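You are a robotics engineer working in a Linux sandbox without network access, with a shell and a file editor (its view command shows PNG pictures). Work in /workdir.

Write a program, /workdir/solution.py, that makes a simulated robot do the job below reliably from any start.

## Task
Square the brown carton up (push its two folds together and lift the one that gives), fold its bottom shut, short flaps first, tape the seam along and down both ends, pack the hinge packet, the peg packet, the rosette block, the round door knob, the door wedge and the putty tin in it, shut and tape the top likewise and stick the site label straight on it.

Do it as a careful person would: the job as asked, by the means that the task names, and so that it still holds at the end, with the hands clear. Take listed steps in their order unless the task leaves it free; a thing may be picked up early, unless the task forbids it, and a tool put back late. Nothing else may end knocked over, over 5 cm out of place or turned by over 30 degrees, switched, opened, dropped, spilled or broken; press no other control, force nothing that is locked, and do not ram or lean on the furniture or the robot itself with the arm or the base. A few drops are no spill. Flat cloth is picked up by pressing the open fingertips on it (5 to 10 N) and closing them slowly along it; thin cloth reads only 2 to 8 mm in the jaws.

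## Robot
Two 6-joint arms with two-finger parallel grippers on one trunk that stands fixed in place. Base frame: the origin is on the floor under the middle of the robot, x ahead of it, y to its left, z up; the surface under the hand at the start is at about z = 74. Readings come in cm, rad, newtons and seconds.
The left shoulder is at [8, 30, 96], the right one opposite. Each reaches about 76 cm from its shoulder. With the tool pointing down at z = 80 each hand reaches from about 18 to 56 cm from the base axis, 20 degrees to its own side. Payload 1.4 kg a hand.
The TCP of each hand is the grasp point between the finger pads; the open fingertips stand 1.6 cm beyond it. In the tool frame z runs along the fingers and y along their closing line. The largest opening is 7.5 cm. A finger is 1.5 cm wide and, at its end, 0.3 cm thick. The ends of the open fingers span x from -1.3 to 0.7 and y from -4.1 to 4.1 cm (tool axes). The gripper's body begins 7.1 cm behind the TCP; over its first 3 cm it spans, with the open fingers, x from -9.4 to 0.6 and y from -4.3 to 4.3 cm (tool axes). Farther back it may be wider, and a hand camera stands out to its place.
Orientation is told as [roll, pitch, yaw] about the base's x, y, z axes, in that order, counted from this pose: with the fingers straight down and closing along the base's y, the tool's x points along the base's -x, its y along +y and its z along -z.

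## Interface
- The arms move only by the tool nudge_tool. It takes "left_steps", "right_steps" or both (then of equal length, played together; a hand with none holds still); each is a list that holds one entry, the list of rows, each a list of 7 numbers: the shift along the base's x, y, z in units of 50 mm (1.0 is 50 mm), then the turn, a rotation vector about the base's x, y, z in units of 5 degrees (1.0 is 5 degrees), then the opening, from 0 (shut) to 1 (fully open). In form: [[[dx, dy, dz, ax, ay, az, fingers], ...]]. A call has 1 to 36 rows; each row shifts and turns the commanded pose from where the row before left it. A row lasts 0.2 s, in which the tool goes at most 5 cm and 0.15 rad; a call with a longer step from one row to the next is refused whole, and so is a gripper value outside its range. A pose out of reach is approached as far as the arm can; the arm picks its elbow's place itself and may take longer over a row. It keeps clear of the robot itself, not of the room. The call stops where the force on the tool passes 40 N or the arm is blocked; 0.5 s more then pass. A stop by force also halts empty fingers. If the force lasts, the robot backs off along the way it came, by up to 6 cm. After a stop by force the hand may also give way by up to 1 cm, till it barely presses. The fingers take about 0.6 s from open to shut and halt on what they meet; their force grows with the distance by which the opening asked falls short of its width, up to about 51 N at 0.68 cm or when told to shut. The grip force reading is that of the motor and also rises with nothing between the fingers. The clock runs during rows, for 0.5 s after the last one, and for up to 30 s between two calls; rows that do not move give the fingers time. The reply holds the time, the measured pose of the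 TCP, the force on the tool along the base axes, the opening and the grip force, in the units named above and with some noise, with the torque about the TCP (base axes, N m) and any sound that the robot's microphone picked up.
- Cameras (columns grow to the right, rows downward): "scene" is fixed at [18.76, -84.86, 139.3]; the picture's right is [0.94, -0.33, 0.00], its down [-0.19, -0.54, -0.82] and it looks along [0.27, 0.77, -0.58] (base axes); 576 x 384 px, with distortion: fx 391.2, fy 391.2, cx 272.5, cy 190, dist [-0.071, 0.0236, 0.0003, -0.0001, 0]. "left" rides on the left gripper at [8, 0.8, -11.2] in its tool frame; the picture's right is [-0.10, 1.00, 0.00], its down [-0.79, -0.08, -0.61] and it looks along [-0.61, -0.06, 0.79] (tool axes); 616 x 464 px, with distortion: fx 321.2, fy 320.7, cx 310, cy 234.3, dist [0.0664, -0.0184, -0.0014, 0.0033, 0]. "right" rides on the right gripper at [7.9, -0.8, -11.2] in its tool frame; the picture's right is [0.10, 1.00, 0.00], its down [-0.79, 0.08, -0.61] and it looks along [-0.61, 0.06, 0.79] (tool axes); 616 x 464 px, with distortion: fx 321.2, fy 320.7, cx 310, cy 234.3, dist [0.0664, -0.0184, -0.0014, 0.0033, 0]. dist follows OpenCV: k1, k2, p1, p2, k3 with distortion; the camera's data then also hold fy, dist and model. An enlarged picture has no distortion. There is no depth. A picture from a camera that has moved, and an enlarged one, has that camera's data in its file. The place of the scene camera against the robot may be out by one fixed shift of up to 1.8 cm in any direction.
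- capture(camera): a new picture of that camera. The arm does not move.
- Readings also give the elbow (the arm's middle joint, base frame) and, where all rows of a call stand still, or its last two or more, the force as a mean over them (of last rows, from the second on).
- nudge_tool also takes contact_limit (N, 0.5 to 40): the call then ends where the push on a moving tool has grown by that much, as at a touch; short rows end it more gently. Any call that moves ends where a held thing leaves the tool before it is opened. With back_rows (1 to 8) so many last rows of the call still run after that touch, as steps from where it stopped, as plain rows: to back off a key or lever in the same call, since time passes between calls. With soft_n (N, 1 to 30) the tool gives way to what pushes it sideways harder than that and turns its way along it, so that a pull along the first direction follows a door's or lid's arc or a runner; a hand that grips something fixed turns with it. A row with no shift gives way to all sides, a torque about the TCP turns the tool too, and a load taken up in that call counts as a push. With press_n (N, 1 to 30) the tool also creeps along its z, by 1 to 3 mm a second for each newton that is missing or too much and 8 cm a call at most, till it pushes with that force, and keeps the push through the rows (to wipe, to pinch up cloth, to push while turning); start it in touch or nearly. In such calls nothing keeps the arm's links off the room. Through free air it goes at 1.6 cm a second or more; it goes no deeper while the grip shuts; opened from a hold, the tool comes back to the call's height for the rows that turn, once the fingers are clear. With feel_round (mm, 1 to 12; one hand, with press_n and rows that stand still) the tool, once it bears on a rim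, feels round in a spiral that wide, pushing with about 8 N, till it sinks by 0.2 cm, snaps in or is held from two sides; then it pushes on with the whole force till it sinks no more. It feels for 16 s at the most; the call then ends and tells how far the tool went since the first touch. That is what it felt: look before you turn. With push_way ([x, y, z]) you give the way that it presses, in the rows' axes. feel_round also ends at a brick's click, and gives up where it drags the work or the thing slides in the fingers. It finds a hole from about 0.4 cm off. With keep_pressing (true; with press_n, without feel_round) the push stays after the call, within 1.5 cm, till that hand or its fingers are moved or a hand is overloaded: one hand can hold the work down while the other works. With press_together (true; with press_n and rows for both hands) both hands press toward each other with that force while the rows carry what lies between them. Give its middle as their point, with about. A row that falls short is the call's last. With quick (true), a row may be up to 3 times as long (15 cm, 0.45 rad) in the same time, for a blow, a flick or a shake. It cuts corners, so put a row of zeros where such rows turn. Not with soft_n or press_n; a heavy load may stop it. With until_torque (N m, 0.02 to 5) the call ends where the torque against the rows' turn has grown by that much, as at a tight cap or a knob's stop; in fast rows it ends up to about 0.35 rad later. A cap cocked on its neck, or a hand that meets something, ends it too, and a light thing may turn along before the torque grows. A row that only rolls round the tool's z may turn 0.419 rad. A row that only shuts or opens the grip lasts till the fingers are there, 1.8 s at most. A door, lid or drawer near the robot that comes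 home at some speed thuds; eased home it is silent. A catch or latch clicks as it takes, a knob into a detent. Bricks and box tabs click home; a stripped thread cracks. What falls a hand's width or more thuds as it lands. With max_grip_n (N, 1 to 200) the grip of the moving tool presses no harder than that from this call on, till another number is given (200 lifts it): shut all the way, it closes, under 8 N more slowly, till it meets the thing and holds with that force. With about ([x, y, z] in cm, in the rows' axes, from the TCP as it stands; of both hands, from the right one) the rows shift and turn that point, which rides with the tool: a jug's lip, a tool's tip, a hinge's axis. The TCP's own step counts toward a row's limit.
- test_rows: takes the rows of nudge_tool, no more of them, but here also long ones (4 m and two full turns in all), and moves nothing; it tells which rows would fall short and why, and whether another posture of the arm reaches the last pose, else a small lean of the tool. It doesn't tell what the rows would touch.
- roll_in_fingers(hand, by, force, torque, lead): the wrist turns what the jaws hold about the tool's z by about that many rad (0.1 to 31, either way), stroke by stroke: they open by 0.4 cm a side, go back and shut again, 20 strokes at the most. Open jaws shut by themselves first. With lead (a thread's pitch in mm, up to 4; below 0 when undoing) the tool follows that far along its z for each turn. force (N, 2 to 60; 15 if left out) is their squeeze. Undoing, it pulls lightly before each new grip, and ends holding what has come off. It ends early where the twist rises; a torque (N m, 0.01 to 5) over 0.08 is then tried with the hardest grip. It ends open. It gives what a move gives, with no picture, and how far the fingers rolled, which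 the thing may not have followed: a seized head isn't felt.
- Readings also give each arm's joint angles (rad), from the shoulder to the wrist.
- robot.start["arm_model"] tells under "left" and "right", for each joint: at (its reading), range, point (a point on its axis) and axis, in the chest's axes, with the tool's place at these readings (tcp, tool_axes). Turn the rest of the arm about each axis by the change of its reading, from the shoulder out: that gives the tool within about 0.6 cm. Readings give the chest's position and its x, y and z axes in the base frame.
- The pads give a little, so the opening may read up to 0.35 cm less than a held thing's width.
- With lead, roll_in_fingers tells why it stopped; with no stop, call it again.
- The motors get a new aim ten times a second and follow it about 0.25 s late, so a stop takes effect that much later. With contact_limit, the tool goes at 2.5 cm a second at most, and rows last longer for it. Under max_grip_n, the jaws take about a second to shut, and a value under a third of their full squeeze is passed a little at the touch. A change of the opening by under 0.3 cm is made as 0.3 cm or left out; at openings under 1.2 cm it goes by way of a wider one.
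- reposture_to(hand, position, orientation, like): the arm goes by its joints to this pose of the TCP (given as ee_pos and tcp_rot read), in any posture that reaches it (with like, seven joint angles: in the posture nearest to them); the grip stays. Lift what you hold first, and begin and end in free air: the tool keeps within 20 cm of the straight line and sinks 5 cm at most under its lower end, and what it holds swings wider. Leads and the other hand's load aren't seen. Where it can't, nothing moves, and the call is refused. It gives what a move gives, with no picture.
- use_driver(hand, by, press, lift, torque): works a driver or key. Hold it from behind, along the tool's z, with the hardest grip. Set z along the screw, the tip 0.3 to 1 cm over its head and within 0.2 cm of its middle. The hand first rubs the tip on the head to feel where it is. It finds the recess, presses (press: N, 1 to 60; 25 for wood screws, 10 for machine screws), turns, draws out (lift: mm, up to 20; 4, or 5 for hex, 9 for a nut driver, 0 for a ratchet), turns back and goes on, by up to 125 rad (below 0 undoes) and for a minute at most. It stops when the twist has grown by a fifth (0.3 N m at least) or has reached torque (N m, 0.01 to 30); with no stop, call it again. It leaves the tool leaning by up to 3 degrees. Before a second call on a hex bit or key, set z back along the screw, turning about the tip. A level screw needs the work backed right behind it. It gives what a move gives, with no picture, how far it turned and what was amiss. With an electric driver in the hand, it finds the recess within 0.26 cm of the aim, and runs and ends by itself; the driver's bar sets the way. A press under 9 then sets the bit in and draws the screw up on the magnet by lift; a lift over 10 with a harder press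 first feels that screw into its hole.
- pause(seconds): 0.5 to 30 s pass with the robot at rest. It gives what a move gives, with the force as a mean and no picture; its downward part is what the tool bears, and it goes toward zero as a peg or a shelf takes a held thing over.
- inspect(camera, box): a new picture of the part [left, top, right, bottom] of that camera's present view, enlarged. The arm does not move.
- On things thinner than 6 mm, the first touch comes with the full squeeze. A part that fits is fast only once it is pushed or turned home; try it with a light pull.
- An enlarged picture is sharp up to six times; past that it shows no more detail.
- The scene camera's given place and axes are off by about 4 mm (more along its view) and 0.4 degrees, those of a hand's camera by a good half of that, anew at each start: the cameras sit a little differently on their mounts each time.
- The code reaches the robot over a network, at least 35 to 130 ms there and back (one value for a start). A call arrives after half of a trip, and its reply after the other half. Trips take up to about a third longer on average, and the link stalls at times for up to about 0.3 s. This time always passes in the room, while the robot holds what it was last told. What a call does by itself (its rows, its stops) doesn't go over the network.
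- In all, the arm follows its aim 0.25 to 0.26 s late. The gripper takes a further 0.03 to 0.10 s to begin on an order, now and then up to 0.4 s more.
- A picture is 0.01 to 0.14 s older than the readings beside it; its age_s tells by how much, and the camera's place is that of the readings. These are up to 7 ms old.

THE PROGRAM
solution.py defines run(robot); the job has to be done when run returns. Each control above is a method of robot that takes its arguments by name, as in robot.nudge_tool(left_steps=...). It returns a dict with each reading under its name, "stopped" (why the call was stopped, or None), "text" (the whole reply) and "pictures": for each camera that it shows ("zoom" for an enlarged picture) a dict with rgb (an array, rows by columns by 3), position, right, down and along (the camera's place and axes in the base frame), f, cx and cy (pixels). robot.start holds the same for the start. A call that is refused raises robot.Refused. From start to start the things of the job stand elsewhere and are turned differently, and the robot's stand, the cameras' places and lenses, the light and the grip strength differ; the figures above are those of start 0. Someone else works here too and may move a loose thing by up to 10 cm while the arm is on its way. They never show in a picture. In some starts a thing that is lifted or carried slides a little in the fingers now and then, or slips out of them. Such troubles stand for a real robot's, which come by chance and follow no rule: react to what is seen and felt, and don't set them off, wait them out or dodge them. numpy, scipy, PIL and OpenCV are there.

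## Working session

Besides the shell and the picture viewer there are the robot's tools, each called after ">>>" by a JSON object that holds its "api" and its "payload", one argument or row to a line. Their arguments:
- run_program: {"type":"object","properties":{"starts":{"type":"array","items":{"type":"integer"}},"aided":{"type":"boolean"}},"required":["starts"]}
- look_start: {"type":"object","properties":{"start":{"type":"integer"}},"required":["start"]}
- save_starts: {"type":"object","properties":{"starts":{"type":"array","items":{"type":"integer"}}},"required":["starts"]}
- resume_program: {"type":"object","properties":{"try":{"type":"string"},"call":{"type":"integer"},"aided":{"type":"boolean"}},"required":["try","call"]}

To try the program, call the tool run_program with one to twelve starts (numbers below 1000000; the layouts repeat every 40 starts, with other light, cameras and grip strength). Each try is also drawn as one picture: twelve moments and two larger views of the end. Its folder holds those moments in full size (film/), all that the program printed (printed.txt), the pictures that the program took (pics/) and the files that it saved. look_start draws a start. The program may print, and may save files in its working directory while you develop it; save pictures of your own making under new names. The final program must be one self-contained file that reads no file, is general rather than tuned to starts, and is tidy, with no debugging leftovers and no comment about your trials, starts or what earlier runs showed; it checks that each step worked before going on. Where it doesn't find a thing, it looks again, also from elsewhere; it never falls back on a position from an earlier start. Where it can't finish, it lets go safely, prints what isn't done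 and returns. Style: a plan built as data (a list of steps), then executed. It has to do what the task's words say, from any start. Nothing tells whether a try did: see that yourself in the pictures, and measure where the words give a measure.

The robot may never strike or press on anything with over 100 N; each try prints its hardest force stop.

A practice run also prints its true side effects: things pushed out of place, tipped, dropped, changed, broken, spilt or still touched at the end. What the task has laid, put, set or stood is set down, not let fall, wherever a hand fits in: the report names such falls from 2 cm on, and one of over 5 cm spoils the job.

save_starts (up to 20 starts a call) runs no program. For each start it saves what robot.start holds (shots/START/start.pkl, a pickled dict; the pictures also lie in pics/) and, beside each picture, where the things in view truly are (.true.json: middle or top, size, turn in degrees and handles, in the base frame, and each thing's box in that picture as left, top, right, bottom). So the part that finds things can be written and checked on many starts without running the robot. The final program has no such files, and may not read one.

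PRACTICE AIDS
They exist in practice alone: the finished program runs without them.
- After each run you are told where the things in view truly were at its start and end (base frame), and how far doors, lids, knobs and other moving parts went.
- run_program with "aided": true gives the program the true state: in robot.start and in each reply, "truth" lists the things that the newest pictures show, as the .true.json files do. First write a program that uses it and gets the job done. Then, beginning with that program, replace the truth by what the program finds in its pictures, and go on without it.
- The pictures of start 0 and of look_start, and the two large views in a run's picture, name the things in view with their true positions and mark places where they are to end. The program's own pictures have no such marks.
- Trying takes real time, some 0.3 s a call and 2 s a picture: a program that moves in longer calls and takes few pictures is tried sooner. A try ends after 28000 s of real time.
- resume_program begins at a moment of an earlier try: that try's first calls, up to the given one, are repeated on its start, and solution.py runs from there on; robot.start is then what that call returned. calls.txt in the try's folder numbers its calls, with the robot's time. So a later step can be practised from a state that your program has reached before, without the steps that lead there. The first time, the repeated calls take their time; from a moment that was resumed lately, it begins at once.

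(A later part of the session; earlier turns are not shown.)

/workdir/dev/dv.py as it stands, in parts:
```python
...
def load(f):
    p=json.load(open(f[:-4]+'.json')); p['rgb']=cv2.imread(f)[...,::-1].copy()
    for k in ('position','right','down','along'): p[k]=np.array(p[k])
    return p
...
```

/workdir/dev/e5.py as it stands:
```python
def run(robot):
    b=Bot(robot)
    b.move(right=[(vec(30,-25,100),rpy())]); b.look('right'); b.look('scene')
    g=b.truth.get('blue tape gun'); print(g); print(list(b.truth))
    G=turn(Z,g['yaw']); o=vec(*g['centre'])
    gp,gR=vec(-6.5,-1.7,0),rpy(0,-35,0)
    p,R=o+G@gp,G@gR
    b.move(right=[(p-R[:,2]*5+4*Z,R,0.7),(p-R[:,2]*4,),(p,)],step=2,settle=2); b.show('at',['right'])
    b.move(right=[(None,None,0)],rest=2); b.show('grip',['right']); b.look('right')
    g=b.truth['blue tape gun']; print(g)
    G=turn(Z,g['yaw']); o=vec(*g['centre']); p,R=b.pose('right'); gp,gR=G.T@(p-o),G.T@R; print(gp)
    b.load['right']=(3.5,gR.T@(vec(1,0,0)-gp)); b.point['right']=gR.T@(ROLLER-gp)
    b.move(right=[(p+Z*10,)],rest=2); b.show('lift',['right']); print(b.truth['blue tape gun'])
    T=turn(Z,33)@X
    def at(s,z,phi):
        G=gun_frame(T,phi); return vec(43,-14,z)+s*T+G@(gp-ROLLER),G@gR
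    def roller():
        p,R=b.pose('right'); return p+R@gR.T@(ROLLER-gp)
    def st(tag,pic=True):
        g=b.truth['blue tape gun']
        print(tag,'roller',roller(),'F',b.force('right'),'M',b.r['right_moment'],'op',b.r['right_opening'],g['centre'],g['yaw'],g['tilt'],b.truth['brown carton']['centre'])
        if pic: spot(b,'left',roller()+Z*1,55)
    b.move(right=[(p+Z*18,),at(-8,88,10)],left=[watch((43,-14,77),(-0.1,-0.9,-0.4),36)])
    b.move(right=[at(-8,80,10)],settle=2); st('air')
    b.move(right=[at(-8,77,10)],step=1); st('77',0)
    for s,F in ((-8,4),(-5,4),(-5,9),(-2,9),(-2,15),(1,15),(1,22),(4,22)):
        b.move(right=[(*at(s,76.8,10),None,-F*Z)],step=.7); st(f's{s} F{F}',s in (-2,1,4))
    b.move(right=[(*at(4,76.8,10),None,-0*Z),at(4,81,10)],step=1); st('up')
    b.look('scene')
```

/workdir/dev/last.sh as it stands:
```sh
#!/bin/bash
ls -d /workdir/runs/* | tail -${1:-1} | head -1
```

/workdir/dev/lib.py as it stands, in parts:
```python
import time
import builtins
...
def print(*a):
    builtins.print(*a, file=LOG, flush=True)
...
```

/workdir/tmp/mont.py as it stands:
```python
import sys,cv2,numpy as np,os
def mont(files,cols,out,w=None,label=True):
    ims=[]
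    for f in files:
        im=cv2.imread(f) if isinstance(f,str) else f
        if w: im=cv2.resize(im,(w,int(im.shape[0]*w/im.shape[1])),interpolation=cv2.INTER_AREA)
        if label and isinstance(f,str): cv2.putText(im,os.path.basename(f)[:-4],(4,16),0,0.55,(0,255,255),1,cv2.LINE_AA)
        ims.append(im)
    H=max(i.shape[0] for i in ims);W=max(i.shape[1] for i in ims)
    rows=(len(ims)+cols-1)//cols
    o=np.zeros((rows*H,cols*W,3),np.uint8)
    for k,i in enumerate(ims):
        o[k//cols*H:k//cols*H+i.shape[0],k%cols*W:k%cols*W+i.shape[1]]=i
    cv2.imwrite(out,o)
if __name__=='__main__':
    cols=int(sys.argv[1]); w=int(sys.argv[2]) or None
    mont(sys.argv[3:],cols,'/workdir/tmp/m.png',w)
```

```bash
cd /workdir; d=$(dev/last.sh); cat $d/log.txt | cut -c1-230 | tail -14; tail -3 $d/printed.txt; python3 tmp/mont.py 4 400 $d/pics/*zoom.png $(ls $d/pics/*scene.png | tail -1)
```

```text
{'name': 'blue tape gun', 'centre': [45.9, -35.3, 76.9], 'size': [30.7, 12.5, 5.8], 'yaw': 5.0, 'tilt': 0, 'foot_top_z': [74.0, 79.8], 'handles': [[36.7, -37.8, 76.9]]}
['brown carton', 'hinge packet', 'brown carton inside', 'peg packet', 'rosette block', 'round door knob', 'door wedge', 'putty tin', 'site label', 'brown carton back bottom flap', 'brown carton front bottom flap', 'brown carton le
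[at] t=7.2 r p=[ 39.53 -37.63  76.89] dp=[-0.04 -0.07 -0.01] dR=[-0.  -0.5 -0.4] F=[ 1.6 -0.7 -1.2] op=5.3 gf=0.2 
[grip] t=8.8 r p=[ 39.61 -37.69  76.99] dp=[ 0.04 -0.13  0.09] dR=[-0.1 -0.8 -0.5] F=[ 1.5  0.6 -0.3] op=2.24 gf=51.3 
{'name': 'blue tape gun', 'centre': [45.9, -35.0, 76.9], 'size': [30.7, 12.5, 5.8], 'yaw': 3.0, 'tilt': 0, 'foot_top_z': [74.0, 79.8], 'handles': [[36.7, -37.3, 76.9]]}
[-6.42 -2.36  0.09]
[lift] t=10.7 r p=[ 38.83 -37.61  86.7 ] dp=[-0.78  0.08 -0.29] dR=[ 0.4  1.9 -0.3] F=[ 0.   0.6 -6.5] op=2.18 gf=51.0 
{'name': 'blue tape gun', 'centre': [44.9, -34.8, 86.1], 'size': [30.7, 12.5, 5.8], 'yaw': 6.0, 'tilt': 6, 'foot_top_z': [81.6, 90.6], 'handles': [[35.8, -37.5, 86.7]]}
  File "solution.py", line 154, in move
    raise RuntimeError(f'margin {h} {margin:.2f} {p} {q2}')
RuntimeError: margin right -0.03 [ 31.43 -22.43 107.18] [ 0.89  0.05  1.81  1.56  2.45 -0.94][ WARN:0@0.006] global loadsave.cpp:275 findDecoder imread_('/workdir/runs/021_start0/pics/*zoom.png'): can't open/read file: check file path/integrity
Traceback (most recent call last):
  File "/workdir/tmp/mont.py", line 17, in <module>
    mont(sys.argv[3:],cols,'/workdir/tmp/m.png',w)
    ~~~~^^^^^^^^^^^^^^^^^^^^^^^^^^^^^^^^^^^^^^^^^^
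  File "/workdir/tmp/mont.py", line 6, in mont
    if w: im=cv2.resize(im,(w,int(im.shape[0]*w/im.shape[1])),interpolation=cv2.INTER_AREA)
                                  ^^^^^^^^
AttributeError: 'NoneType' object has no attribute 'shape'
```

View /workdir/tmp/m.png

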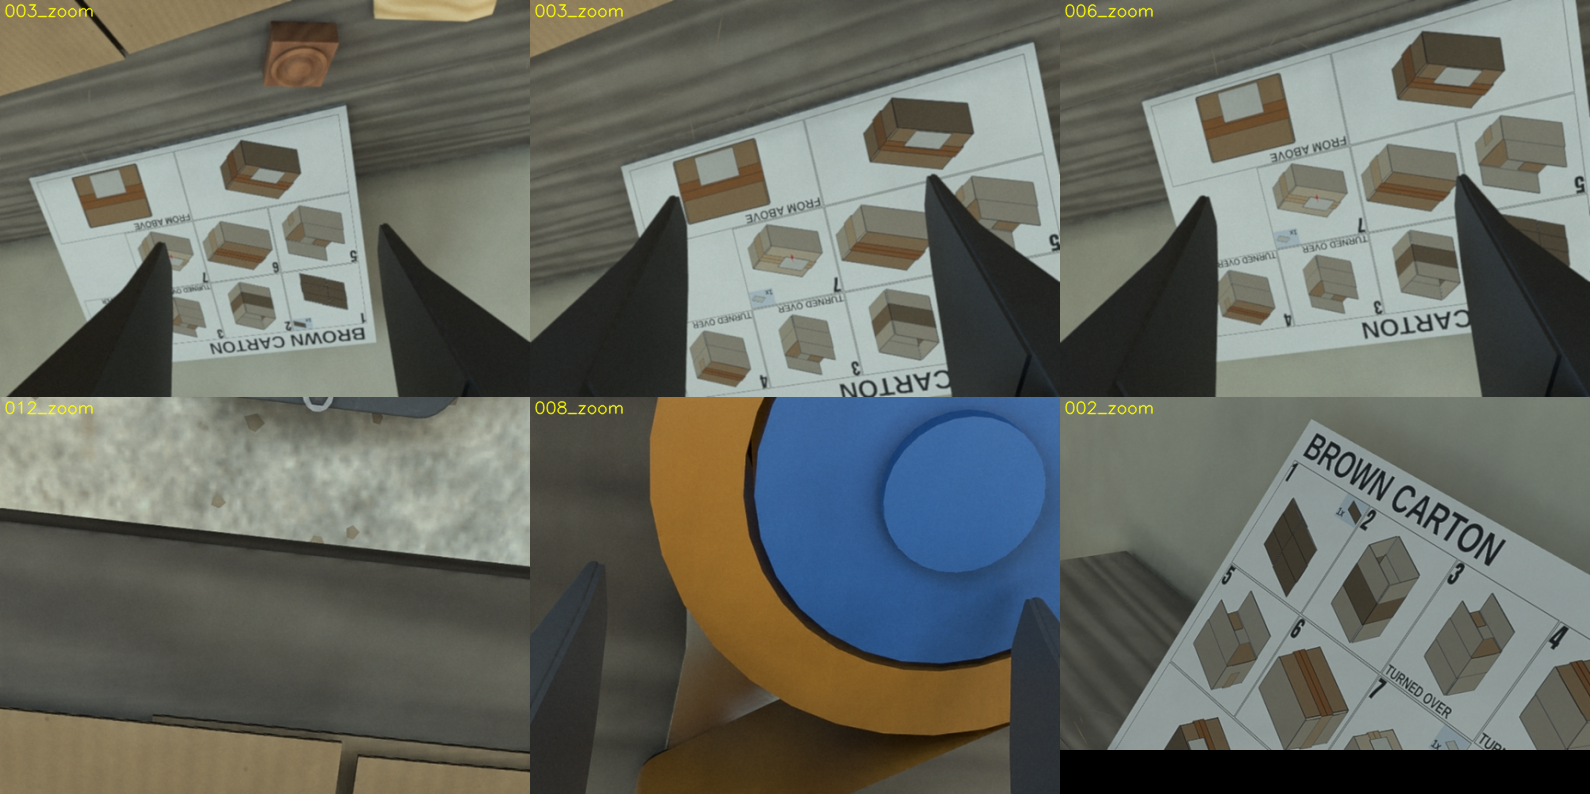

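```bash
cd /workdir; cat > dev/dry.py <<'E'
"""dry.py [start]: runs solution.py on a robot that follows its commands exactly (no physics)."""
import sys,os,pickle,json,runpy,numpy as np,traceback
from scipy.spatial.transform import Rotation as Rot
os.makedirs('/workdir/tmp/dry',exist_ok=True); os.chdir('/workdir/tmp/dry')
k=int(sys.argv[1]) if len(sys.argv)>1 else 0
class Fake:
    Refused=Exception
    def __init__(s):
        s.start=pickle.load(open(f'/workdir/shots/{k}/start.pkl','rb')); s.r=dict(s.start); s.t=0
        T={}
        for c in('scene','left','right'):
            for t in json.load(open(f'/workdir/shots/{k}/pics/000_{c}.true.json'))['things']: T[t['name']]=t
        T.setdefault('blue tape gun',{'name':'blue tape gun','centre':[45.9,-35.3,76.9],'yaw':5.0,'tilt':0})
        s.start['truth']=s.r['truth']=list(T.values()); s.r['text']=''; s.r['stopped']=None; s.start['text']=''
    def nudge_tool(s,**o):
        s.r=dict(s.r)
        for h in('left','right'):
            for row in o.get(h+'_steps',[[]])[0]:
                s.r[h+'_ee_pos']=list(np.array(s.r[h+'_ee_pos'])+5*np.array(row[:3]))
                s.r[h+'_tcp_rot']=list((Rot.from_rotvec(np.radians(5*np.array(row[3:6])))*Rot.from_euler('xyz',s.r[h+'_tcp_rot'])).as_euler('xyz'))
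                s.r[h+'_opening']=7.5*row[6]
        s.t+=.5+.2*max(len(o.get(h+'_steps',[[]])[0]) for h in('left','right')); s.r['t']=s.t
        return s.r
    def capture(s,camera): return s.r
    def inspect(s,camera,box): return dict(s.r,pictures={'zoom':s.r['pictures'][camera]})
    def pause(s,seconds): return s.r
f=Fake(); g=runpy.run_path('/workdir/solution.py',init_globals={'DRY':True})
try: g['run'](f); print('dry ok, t=%.0f'%f.t)
except Exception: print(''.join(traceback.format_exc().splitlines(True)[-7:]))
E
cat > dev/mk.sh <<'E'
#!/bin/bash
cd /workdir; cat dev/lib.py "$@" > solution.py; python3 -m py_compile solution.py && python3 dev/dry.py
E
sed -i 's/^import time$/import time\nDRY = globals().get("DRY", False)/' dev/lib.py
sed -i "s/b.load\['right'\]=(3.5/b.load['right']=(5.0/; s/(p+Z\*18,),at(-8,88,10)/(p+Z*14,),at(-8,82,22)/; s/,10)/,18)/g" dev/e5.py; dev/mk.sh dev/e5.py
```

```text
  File "/workdir/solution.py", line 319, in spot
    return b.zoom(cam, [u - half * 4 / 3, v - half, u + half * 4 / 3, v + half])
           ~~~~~~^^^^^^^^^^^^^^^^^^^^^^^^^^^^^^^^^^^^^^^^^^^^^^^^^^^^^^^^^^^^^^^
  File "/workdir/solution.py", line 190, in zoom
    return self.take(self.robot.inspect(camera=cam, box=[int(v) for v in box]))['pictures']['zoom']
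                                                         ~~~^^^
ValueError: cannot convert float NaN to integer
```

```bash
cd /workdir; wc -l dev/*.py; cat dev/lib.py
```

```text
   29 dev/dry.py
   21 dev/dv.py
   19 dev/e1.py
   32 dev/e2.py
   25 dev/e3.py
   37 dev/e4.py
   29 dev/e5.py
  319 dev/lib.py
  511 total
import time
DRY = globals().get("DRY", False)
import builtins
LOG = open('log.txt', 'w')
REC = open('rec.txt', 'w')
def print(*a):
    builtins.print(*a, file=LOG, flush=True)
import numpy as np
import cv2
from scipy.spatial.transform import Rotation as Rot
np.set_printoptions(precision=2, suppress=True, linewidth=160)

TABLE = 74.0
HANDS = ('left', 'right')
DOWN = np.diag([-1.0, 1.0, -1.0])
X, Y, Z = np.eye(3)


def vec(*a):
    return np.array(a, float)


def unit(v):
    v = np.asarray(v, float)
    return v / np.linalg.norm(v)


def turn(axis, deg):
    return Rot.from_rotvec(unit(axis) * np.radians(deg)).as_matrix()


def rpy(roll=0.0, pitch=0.0, yaw=0.0):
    return Rot.from_euler('xyz', [roll, pitch, yaw], degrees=True).as_matrix() @ DOWN


def frame(z, y):
    z = unit(z)
    x = unit(np.cross(y, z))
    return np.column_stack([x, np.cross(z, x), z])


def rotvec(R):
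    return Rot.from_matrix(R).as_rotvec()


LIMITS = np.array([[-2.58, 3.01], [-1.53, 2.05], [0.04, 3.05], [-1.535, 1.535], [0.04, 3.10], [-2.055, 2.055]])


def joints(hand, p, R):
    """Joint angles for a tool pose and their least distance from a limit (rad; below 0: out of reach)."""
    s = 1.0 if hand == 'left' else -1.0
    w = p - R @ vec(4.4, 0, 16.63) - vec(6, 30 * s, 96)
    az = np.arctan2(w[1], w[0])
    L = turn(Z, -np.degrees(az)) @ R
    side = np.arcsin(np.clip(L[1, 2], -1, 1))
    pitch = np.arctan2(-L[2, 2], L[0, 2])
    if pitch < -2.0:
        pitch += 2 * np.pi
    M = (turn(Y, np.degrees(pitch) - 90) @ turn(X, np.degrees(side))).T @ L @ DOWN
    roll = np.arctan2(M[1, 0], M[0, 0])
    r, h = np.hypot(w[0], w[1]) - 2 - 7.4 * np.cos(pitch), w[2] + 7.4 * np.sin(pitch)
    d, a, b = np.hypot(r, h), 26.4, np.hypot(24.5, 6.0)
    bend = np.arccos(np.clip((d * d - a * a - b * b) / (2 * a * b), -1, 1))
    q2 = np.arctan2(r, h) - np.arctan2(b * np.sin(bend), a + b * np.cos(bend))
    q3 = bend + np.arctan2(6.0, 24.5)
    q = vec(-s * az, q2, q3, pitch - q2 - q3 + np.pi / 2, np.pi / 2 + s * side, s * roll)
    margin = min(np.min(q - LIMITS[:, 0]), np.min(LIMITS[:, 1] - q), (a + b - d) / 5.0)
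    return q, margin


STIFF = vec(80, 80, 80, 40, 10, 10)
SLACK = vec(0.007, 0.020, 0.017, 0.017, 0.013, 0.013)


class Bot:
    def __init__(self, robot):
        self.robot = robot
        self.truth = {}
        self.take(robot.start)
        self.cmd, self.aim, self.way, self.bias, self.push = {}, {}, {}, {}, {}
        self.point = {h: vec(0, 0, 1.2) for h in HANDS}
        self.load = {h: (0.0, np.zeros(3)) for h in HANDS}
        for h in HANDS:
            self.resync(h)
        self.grip = {h: min(1.0, self.r[h + '_opening'] / 7.5) for h in HANDS}

    def resync(self, h):
        self.cmd[h] = self.aim[h] = self.pose(h)
        self.way[h], self.bias[h], self.push[h] = np.zeros(6), np.zeros(6), np.zeros(3)

    def take(self, reply):
        if 'left_ee_pos' in reply:
            self.r = reply
            odd = [l for l in reply['text'].split('\n') if not l.startswith(('t:', 'left_', 'right_', 'chest', 'left joints allow', 'right joints allow'))]
            if odd:
                print('   !!', ' | '.join(odd)[:300], '|| stopped:', reply['stopped'])
        if reply.get('truth'):
            self.truth.update({t['name']: t for t in reply['truth']})
        return reply

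    def pose(self, h):
        return np.array(self.r[h + '_ee_pos']), Rot.from_euler('xyz', self.r[h + '_tcp_rot']).as_matrix() @ DOWN

    def force(self, h):
        return np.array(self.r[h + '_contact_force'])

    def send(self, goals, **opt):
        """Plays rows of (position, rotation, opening) for each hand; False if they were cut short."""
        rows = {h: [] for h in goals}
        last = {h: self.cmd[h] for h in goals}
        for k in range(len(next(iter(goals.values())))):
            d = {h: (g[k][0] - last[h][0], rotvec(g[k][1] @ last[h][1].T)) for h, g in goals.items()}
            n = max(int(max(np.linalg.norm(a) / 4.9, np.linalg.norm(b) / 0.147)) + 1 for a, b in d.values())
            for h, g in goals.items():
                rows[h] += [[float(v) for v in (*(d[h][0] / n / 5), *(np.degrees(d[h][1]) / n / 5), g[k][2])]] * n
                last[h] = g[k][:2]
        total = len(next(iter(rows.values())))
        size = int(np.ceil(total / np.ceil(total / 36)))
        for i in range(0, total, size):
            r = self.take(self.robot.nudge_tool(**{h + '_steps': [rr[i:i + size]] for h, rr in rows.items()}, **opt))
            for h in goals:
                self.grip[h] = rows[h][i:i + size][-1][6]
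            if r['stopped'] or 'out of reach' in r['text']:
                for h in goals:
                    self.resync(h)
                return False
        self.cmd.update(last)
        for h in goals:
            builtins.print(h, *joints(h, *self.cmd[h])[0].round(4), *self.r[h + '_joint angles'], *self.force(h), *self.r[h + '_moment'], *self.way[h].round(2), file=REC, flush=True)
        return True

    def command(self, h, q, push=None):
        p, R, P, A = chain(h, q)
        lever = lambda point: np.cross(A, (p + R @ point - P) / 100)
        load = (lever(self.point[h]) @ (self.push[h] if push is None else push) + lever(self.load[h][1])[:, 2] * self.load[h][0]) / STIFF
        return chain(h, q + SLACK * self.way[h] + self.bias[h] + load)[:2]

    def move(self, left=None, right=None, step=3.0, turn_step=0.11, rest=0, settle=0, **opt):
        """Straight legs through waypoints (position, rotation, opening, push); None keeps a value."""
        ways = {h: w for h, w in (('left', left), ('right', right)) if w is not None}
        goals = {h: [] for h in ways}
        now = {h: (*self.aim[h], self.grip[h], self.push[h]) for h in ways}
        q = {h: joints(h, *self.aim[h])[0] for h in ways}
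        for k in range(max(len(w) for w in ways.values())):
            to = {h: [old if k >= len(w) or i >= len(w[k]) or w[k][i] is None else w[k][i] for i, old in enumerate(now[h])]
                  for h, w in ways.items()}
            d = {h: (to[h][0] - now[h][0], rotvec(to[h][1] @ now[h][1].T)) for h in ways}
            n = max(int(max(np.linalg.norm(a) / step, np.linalg.norm(b) / turn_step) - 1e-6) + 1 for a, b in d.values())
            n = max(n, *(int(np.linalg.norm(to[h][3] - now[h][3]) / 2.5) + 1 for h in ways))
            for h in ways:
                for i in range(1, n + 1):
                    p, R = now[h][0] + d[h][0] * i / n, Rot.from_rotvec(d[h][1] * i / n).as_matrix() @ now[h][1]
                    q2, margin = joints(h, p, R)
                    if margin < 0:
                        raise RuntimeError(f'margin {h} {margin:.2f} {p} {q2}')
                    self.way[h] = np.clip(self.way[h] + (q2 - q[h]) / 0.002, -1, 1)
                    q[h] = q2
                    goals[h].append((*self.command(h, q2, now[h][3] + (to[h][3] - now[h][3]) * i / n), to[h][2]))
            now = to
        for h in ways:
            goals[h] += [goals[h][-1]] * rest
            self.aim[h], self.push[h] = (np.asarray(now[h][0], float), now[h][1]), now[h][3]
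        ok = self.send(goals, **opt)
        for _ in range(settle if ok else 0):
            if not self.settle(list(ways)):
                break
        return ok

    def settle(self, hands, tol=0.12):
        goals = {}
        for h in hands:
            p, R = self.pose(h)
            if np.linalg.norm(p - self.aim[h][0]) < tol and np.linalg.norm(rotvec(R @ self.aim[h][1].T)) < 0.02:
                continue
            q = joints(h, *self.aim[h])[0]
            want = q - joints(h, p, R)[0]
            act = np.abs(want) > 0.0015
            self.bias[h] = self.bias[h] + act * want * np.where(want * self.way[h] > 0, 0.9, 0.4)
            self.way[h] = np.where(act, np.sign(want), self.way[h])
            goals[h] = [(*self.command(h, q), self.grip[h])] * 2
        return bool(goals) and self.send(goals)

    def go(self, h, *way, **opt):
        return self.move(**{h: list(way)}, **opt)

    def look(self, cam):
        return self.take(self.robot.capture(camera=cam))['pictures'][cam]

    def zoom(self, cam, box):
        return self.take(self.robot.inspect(camera=cam, box=[int(v) for v in box]))['pictures']['zoom']

    def show(self, tag='', hands=HANDS):
        for h in hands:
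            p, R = self.pose(h)
            print(f"[{tag}] t={self.r['t']:.1f} {h[0]} p={p} dp={p - self.aim[h][0]} dR={np.degrees(rotvec(R @ self.aim[h][1].T)).round(1)} F={self.force(h)} "
                  f"op={self.r[h + '_opening']} gf={self.r[h + '_gripper_force']} {self.r['stopped'] or ''}")


def cam_pose(target, direction, dist, up_yaw=0.0):
    """Tool pose at which the hand camera looks at target along direction from dist."""
    a = unit(direction)
    right = unit(np.cross(Z, a)) if abs(a[2]) < 0.98 else turn(Z, up_yaw) @ Y
    C = np.column_stack([right, np.cross(a, right), a])
    T = np.column_stack([vec(0, 1, 0), vec(-0.79, 0, -0.613), vec(-0.613, 0, 0.79)])
    R = Rot.from_matrix(C @ T.T).as_matrix()
    return np.asarray(target, float) - a * dist - R @ vec(8, 0, -11.2), R


def project(pic, pts):
    d = np.asarray(pts, float) - np.asarray(pic['position'])
    depth = d @ np.asarray(pic['along'])
    depth = np.where(depth > 0.5, depth, np.nan)
    x, y = d @ np.asarray(pic['right']) / depth, d @ np.asarray(pic['down']) / depth
    if pic.get('dist') is not None:
        k1, k2, p1, p2, k3 = pic['dist']
        r = x * x + y * y
        r = np.where(r < 2.0, r, np.nan)
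        g = 1 + r * (k1 + r * (k2 + r * k3))
        x, y = x * g + 2 * p1 * x * y + p2 * (r + 2 * x * x), y * g + p1 * (r + 2 * y * y) + 2 * p2 * x * y
    return np.stack([pic['f'] * x + pic['cx'], pic.get('fy', pic['f']) * y + pic['cy']], -1)


def rays(pic, px):
    px = np.asarray(px, float)
    K = np.array([[pic['f'], 0, pic['cx']], [0, pic.get('fy', pic['f']), pic['cy']], [0, 0, 1.0]])
    n = cv2.undistortPoints(px.reshape(-1, 1, 2), K, np.asarray(pic.get('dist', np.zeros(5)), float)).reshape(px.shape)
    return n[..., :1] * np.asarray(pic['right']) + n[..., 1:] * np.asarray(pic['down']) + np.asarray(pic['along'])


def on_level(pic, px, z):
    d, o = rays(pic, px), np.asarray(pic['position'])
    return o + d * (z - o[2]) / d[..., 2:]


def unwarp(pic, origin, du, dv, nu, nv, img=None):
    u, v = np.meshgrid(np.arange(nu), np.arange(nv))
    px = np.nan_to_num(project(pic, origin + u[..., None] * du + v[..., None] * dv), nan=-9).astype(np.float32)
    return cv2.remap(pic['rgb'] if img is None else img, px[..., 0], px[..., 1], cv2.INTER_LINEAR)


def carton_state(b, tag='', cams=('scene',)):
    b.truth = {}
    for c in cams:
        b.look(c)
    T = b.truth
    c = T.get('brown carton')
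    s = f"<{tag}> " + (f"c={c['centre']} yaw={c['yaw']} tilt={c['tilt']} sz={c['size']} " if c else '')
    c = T.get('brown carton inside')
    s += f"in={c['top']},{c['yaw']} " if c else ''
    s += ' '.join(''.join(w[0] for w in n.split()[2:]) + f"={t['now']:.1f}" for n, t in sorted(T.items()) if 'now' in t)
    print(s)


def chain(hand, q):
    """Tool pose, and each joint's point and axis, at the joint angles q."""
    s = 1.0 if hand == 'left' else -1.0
    axes = [-s * Z, Y, Y, Y, s * X, s * Z]
    links = [vec(6, 30 * s, 96), vec(2, 0, 0), vec(0, 0, 26.4), vec(24.5, 0, 6.0), vec(0, 0, -7.4), vec(0, 0, 0)]
    p, R, P, A = np.zeros(3), np.eye(3), [], []
    for link, axis, angle in zip(links, axes, q - vec(0, 0, 1, 1, 1, 0) * np.pi / 2):
        p = p + R @ link
        P.append(p)
        A.append(R @ axis)
        R = R @ Rot.from_rotvec(axis * angle).as_matrix()
    R = R @ DOWN
    return p + R @ vec(4.4, 0, 16.63), R, np.array(P), np.array(A)


def tip(p, R):
    return np.asarray(p, float) - R[:, 2] * 1.6


def tipof(b, h, side=0.0):
    p, R = b.pose(h)
    return p + 1.6 * R[:, 2] + side * R[:, 1]


def dump(b, **extra):
    import pickle
    pickle.dump(dict(cmd=b.cmd, aim=b.aim, way=b.way, bias=b.bias, push=b.push, grip=b.grip, **extra), open('state.pkl', 'wb'))



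def flat_frame(b):
    b.look('scene')
    c = b.truth['brown carton']
    a = np.radians(c['yaw'])
    return vec(*c['centre'][:2], TABLE), vec(np.cos(a), np.sin(a), 0), vec(-np.sin(a), np.cos(a), 0), c['yaw'] + 90


def theta(b):
    b.look('scene')
    T = b.truth
    return 180 - T['brown carton back wall']['now']


ROLLER = vec(14.15, -5.05, 0)


def gun_frame(T, phi):
    s, c = np.sin(np.radians(phi)), np.cos(np.radians(phi))
    u, v = -Z * c + T * s, -Z * s - T * c
    return np.column_stack([u, v, np.cross(u, v)])


def watch(target, direction, dist):
    """Tool pose whose camera sees target in the free half of the picture."""
    a = unit(direction)
    eye = np.asarray(target, float) - a * dist
    a = turn(np.cross(a, Z), 16) @ a
    return cam_pose(eye, a, 0.0)


def spot(b, cam, point, half=60):
    pic = b.look(cam)
    u, v = project(pic, point)
    H, W = pic['rgb'].shape[:2]
    u, v = np.clip(u, half * 4 / 3, W - half * 4 / 3), np.clip(v, half, H - half)
    return b.zoom(cam, [u - half * 4 / 3, v - half, u + half * 4 / 3, v + half])
```

```bash
cd /workdir; cat dev/e5.py; cat dev/e4.py; cat dev/dry.py; cat dev/mk.sh dev/v.sh dev/last.sh
```

```text
def run(robot):
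    b=Bot(robot)
    b.move(right=[(vec(30,-25,100),rpy())]); b.look('right'); b.look('scene')
    g=b.truth.get('blue tape gun'); print(g); print(list(b.truth))
    G=turn(Z,g['yaw']); o=vec(*g['centre'])
    gp,gR=vec(-6.5,-1.7,0),rpy(0,-35,0)
    p,R=o+G@gp,G@gR
    b.move(right=[(p-R[:,2]*5+4*Z,R,0.7),(p-R[:,2]*4,),(p,)],step=2,settle=2); b.show('at',['right'])
    b.move(right=[(None,None,0)],rest=2); b.show('grip',['right']); b.look('right')
    g=b.truth['blue tape gun']; print(g)
    G=turn(Z,g['yaw']); o=vec(*g['centre']); p,R=b.pose('right'); gp,gR=G.T@(p-o),G.T@R; print(gp)
    b.load['right']=(5.0,gR.T@(vec(1,0,0)-gp)); b.point['right']=gR.T@(ROLLER-gp)
    b.move(right=[(p+Z*10,)],rest=2); b.show('lift',['right']); print(b.truth['blue tape gun'])
    T=turn(Z,33)@X
    def at(s,z,phi):
        G=gun_frame(T,phi); return vec(43,-14,z)+s*T+G@(gp-ROLLER),G@gR
    def roller():
        p,R=b.pose('right'); return p+R@gR.T@(ROLLER-gp)
    def st(tag,pic=True):
        g=b.truth['blue tape gun']
        print(tag,'roller',roller(),'F',b.force('right'),'M',b.r['right_moment'],'op',b.r['right_opening'],g['centre'],g['yaw'],g['tilt'],b.truth['brown carton']['centre'])
        if pic: spot(b,'left',roller()+Z*1,55)
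    b.move(right=[(p+Z*14,),at(-8,82,22)],left=[watch((43,-14,77),(-0.1,-0.9,-0.4),36)])
    b.move(right=[at(-8,80,18)],settle=2); st('air')
    b.move(right=[at(-8,77,18)],step=1); st('77',0)
    for s,F in ((-8,4),(-5,4),(-5,9),(-2,9),(-2,15),(1,15),(1,22),(4,22)):
        b.move(right=[(*at(s,76.8,18),None,-F*Z)],step=.7); st(f's{s} F{F}',s in (-2,1,4))
    b.move(right=[(*at(4,76.8,18),None,-0*Z),at(4,81,18)],step=1); st('up')
    b.look('scene')
def square(b):
    c,e,n,yaw=flat_frame(b)
    RL=rpy(-25,0,yaw); RR=rpy(-5,-20,yaw)
    low=lambda: tipof(b,'right')
    pl=c-12.7*e; pr=c+30.0*e-n*0.5
    b.move(left=[(tip(pl+6*Z,RL),RL,0)],right=[(tip(pr+12*Z,RR),RR,0),(tip(pr+6*Z,RR),)])
    b.move(left=[(tip(pl-.3*Z,RL),)],right=[(tip(pr-.1*Z,RR),)],step=1,rest=1); b.show('down')
    zr=low()[2]-TABLE; print(zr)
    pr=pr+Z*(zr+.3)
    b.move(right=[(tip(pr,RR),),(tip(pr-2.5*e,RR),),(None,None,None,-4*e)],step=0.5); b.show('touch')
    pr=pr+e*((low()-pr)@e)
    b.move(right=[(tip(pr,RR),None,None,-9*e),(tip(pr+1.8*Z,RR),)],step=0.5)
    for F in (15,20,25,30):
        b.move(right=[(None,None,None,-e*F)],left=[(None,None,None,e*F*0.8)])
        th=180-b.truth['brown carton back wall']['now']; print('F',F,'th',round(th,1),'tilt',b.truth['brown carton']['tilt'],b.force('left'),b.force('right'),low())
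    assert th>4
    B=pr-17*e
    def arc(a,R=RR,r=17.0): return tip(B+r*(e*np.cos(np.radians(a))+Z*np.sin(np.radians(a))),R)
    b.move(right=[(arc(12),None,None,-15*e),(arc(25),None,None,-8*e),(arc(40,r=16.7),None,None,-4*e)],left=[(None,None,None,12*e),(None,None,None,6*e),(None,None,None,3*e)],step=1.5); b.show('40'); carton_state(b,'40')
    b.move(right=[(arc(60,r=16.4),),(arc(75,r=16.2),),(arc(88,r=16.0),)],step=1.5); b.show('88'); carton_state(b,'88')
    b.move(left=[(tip(pl+1.5*Z,RL),)],step=1); b.show('lup'); carton_state(b,'lup')
    B=B+9*e; pl=pl+9*e
    b.move(left=[(tip(pl+1.5*Z,RL),)],right=[(arc(88,r=16.0),)],step=1.5); b.show('shift'); carton_state(b,'shift')
    R2=rpy(-22,-20,yaw)
    b.move(right=[(arc(90,R2,15.7),R2,None,-2.5*e-7*Z)],step=1.5); b.show('press'); carton_state(b,'press')
    b.move(left=[(tip(pl+2*Z-4*e,RL),None,None,0*e),(tip(pl+10*Z-10*e,RL),),(vec(35,34,100),rpy())]); b.show('lfree'); carton_state(b,'lfree')
    for a in (110,125,140,150,156):
        b.move(right=[(arc(a,R2,15.7),None,None,-1*e-(6 if a<120 else 3)*Z)],step=1.5,rest=1); b.show(f'a{a}',['right']); carton_state(b,f'a{a}')
    for a in (140,120,100):
        b.move(right=[(arc(a,R2,16),None,None,0*e)],step=1.5); b.show(f'a{a}',['right']); carton_state(b,f'a{a}')
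    b.move(right=[(arc(80,R2,17),),(arc(60,R2,20),),(arc(60,R2,20)+8*Z,)],step=1.5)
    carton_state(b,'rel')
def run(robot):
    b=Bot(robot)
    square(b)
    robot.pause(seconds=10)
    carton_state(b,'rel10')
"""dry.py [start]: runs solution.py on a robot that follows its commands exactly (no physics)."""
import sys,os,pickle,json,runpy,numpy as np,traceback
from scipy.spatial.transform import Rotation as Rot
os.makedirs('/workdir/tmp/dry',exist_ok=True); os.chdir('/workdir/tmp/dry')
k=int(sys.argv[1]) if len(sys.argv)>1 else 0
class Fake:
    Refused=Exception
    def __init__(s):
        s.start=pickle.load(open(f'/workdir/shots/{k}/start.pkl','rb')); s.r=dict(s.start); s.t=0
        T={}
        for c in('scene','left','right'):
            for t in json.load(open(f'/workdir/shots/{k}/pics/000_{c}.true.json'))['things']: T[t['name']]=t
        T.setdefault('blue tape gun',{'name':'blue tape gun','centre':[45.9,-35.3,76.9],'yaw':5.0,'tilt':0})
        s.start['truth']=s.r['truth']=list(T.values()); s.r['text']=''; s.r['stopped']=None; s.start['text']=''
    def nudge_tool(s,**o):
        s.r=dict(s.r)
        for h in('left','right'):
            for row in o.get(h+'_steps',[[]])[0]:
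                s.r[h+'_ee_pos']=list(np.array(s.r[h+'_ee_pos'])+5*np.array(row[:3]))
                s.r[h+'_tcp_rot']=list((Rot.from_rotvec(np.radians(5*np.array(row[3:6])))*Rot.from_euler('xyz',s.r[h+'_tcp_rot'])).as_euler('xyz'))
                s.r[h+'_opening']=7.5*row[6]
        s.t+=.5+.2*max(len(o.get(h+'_steps',[[]])[0]) for h in('left','right')); s.r['t']=s.t
        return s.r
    def capture(s,camera): return s.r
    def inspect(s,camera,box): return dict(s.r,pictures={'zoom':s.r['pictures'][camera]})
    def pause(s,seconds): return s.r
f=Fake(); g=runpy.run_path('/workdir/solution.py',init_globals={'DRY':True})
try: g['run'](f); print('dry ok, t=%.0f'%f.t)
except Exception: print(''.join(traceback.format_exc().splitlines(True)[-7:]))
#!/bin/bash
cd /workdir; cat dev/lib.py "$@" > solution.py; python3 -m py_compile solution.py && python3 dev/dry.py
#!/bin/bash
# v.sh cols width n : show log and the last n pictures of the last run
cd /workdir; d=$(dev/last.sh); cat $d/log.txt | cut -c1-220; tail -5 $d/printed.txt; python3 tmp/mont.py $1 $2 $(ls $d/pics/*.png | grep -v '/000_' | tail -$3)
#!/bin/bash
ls -d /workdir/runs/* | tail -${1:-1} | head -1
```

```bash
cd /workdir; sed -i 's/    u, v = project(pic, point)$/    u, v = np.nan_to_num(project(pic, point), nan=100.0)/' dev/lib.py; dev/mk.sh dev/e5.py
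```

```text
dry ok, t=36
```

>>> {"api": "run_program", "payload": {
  "starts": [0],
  "aided": true
}}

```text
start 0: the program ran to its end; ended at 39 s after 38 calls; force stops 0; side effects: site tape gun is still touched; picture: runs/022_start0/film.png
truly, at the start (base frame, cm): brown carton middle [43.5, 4.0, 74.2], turned -90.0 degrees; hinge packet middle [35.1, 28.1, 75.4], turned -179.0 degrees; brown carton inside top [39.0, 4.0, 82.8], turned -90.0 degrees; peg packet middle [32.9, 41.0, 75.7], turned -21.0 degrees; rosette block middle [62.6, 12.4, 75.2], turned -23.0 degrees; round door knob middle [46.6, 30.4, 75.9], turned 103.0 degrees; door wedge middle [59.4, 23.2, 75.5], turned -88.0 degrees; putty tin middle [63.4, 35.5, 75.7], turned -34.0 degrees; site label middle [42.0, -50.0, 81.5], turned -90.0 degrees; brown carton back bottom flap middle [34.1, -13.0, 75.2], turned to 0.0 degrees (shut 90.0, open 0.0); brown carton front bottom flap middle [34.1, 4.0, 74.2], turned to 0.0 degrees (shut 90.0, open 0.0); brown carton left bottom flap middle [34.5, 7.5, 74.9], turned to 0.0 degrees (shut 90.0, open 0.0); brown carton right bottom flap middle [34.5, -16.5, 74.5], turned to -0.0 degrees (shut 90.0, open 0.0); brown carton back wall middle [43.5, -13.0, 75.2], turned to 178.0 degrees (shut 90.0, open 0.0); brown carton left wall middle [43.5, 7.5, 74.9], turned to 2.0 degrees (shut 90.0, open 0.0); brown carton right wall middle [43.5, -16.5, 74.5], turned to 2.0 degrees (shut 90.0, open 0.0)
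truly, at the end (base frame, cm): hinge packet middle [35.1, 28.1, 75.4], turned -179.0 degrees; brown carton inside top [39.0, 4.0, 82.8], turned -90.0 degrees; peg packet middle [32.9, 41.0, 75.7], turned -21.0 degrees; rosette block middle [62.6, 12.4, 75.2], turned -23.0 degrees; door wedge middle [59.4, 23.2, 75.5], turned -88.0 degrees; putty tin middle [63.4, 35.5, 75.7], turned -34.0 degrees; site label middle [42.0, -50.0, 81.5], turned -90.0 degrees; blue tape gun middle [39.1, -17.8, 92.6], turned 36.0 degrees; brown carton left wall middle [43.5, 7.5, 74.9], turned to 2.0 degrees (shut 90.0, open 0.0); brown carton left top flap middle [52.5, 7.5, 74.9], turned to 0.0 degrees (shut 90.0, open 0.0); brown carton front top flap middle [52.9, 4.0, 74.2], turned to -0.0 degrees (shut 90.0, open 0.0); brown carton left bottom flap middle [34.5, 7.5, 74.9], turned to 0.0 degrees (shut 90.0, open 0.0); brown carton front bottom flap middle [34.1, 4.0, 74.2], turned to -0.0 degrees (shut 90.0, open 0.0); brown carton back wall middle [43.5, -13.0, 75.2], turned to 178.0 degrees (shut 90.0, open 0.0); brown carton back top flap middle [52.9, -13.0, 75.2], turned to 0.0 degrees (shut 90.0, open 0.0); brown carton right wall middle [43.5, -16.5, 74.5], turned to 2.0 degrees (shut 90.0, open 0.0)
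truly, parts that move: brown carton back bottom flap turns from 90 (shut) to 0 (open) degrees: 0 at the start, 0 to 0.4 on the way, 0.3 at the end; brown carton front bottom flap turns from 90 (shut) to 0 (open) degrees: 0 at the start, 0 to 0 on the way, -0 at the end; brown carton left bottom flap turns from 90 (shut) to 0 (open) degrees: 0 at the start, 0 to 0 on the way, 0 at the end; brown carton right bottom flap turns from 90 (shut) to 0 (open) degrees: -0 at the start, -0 to -0 on the way, 0 at the end; brown carton back wall turns from 90 (shut) to 0 (open) degrees: 178 at the start, 178 to 178 on the way, 178 at the end; brown carton left wall turns from 90 (shut) to 0 (open) degrees: 2 at the start, 2 to 2 on the way, 2 at the end; brown carton right wall turns from 90 (shut) to 0 (open) degrees: 2 at the start, 2 to 2 on the way, 2 at the end; brown carton back top flap turns from 90 (shut) to 0 (open) degrees: 0 at the start, 0 to 0 on the way, 0 at the end
```

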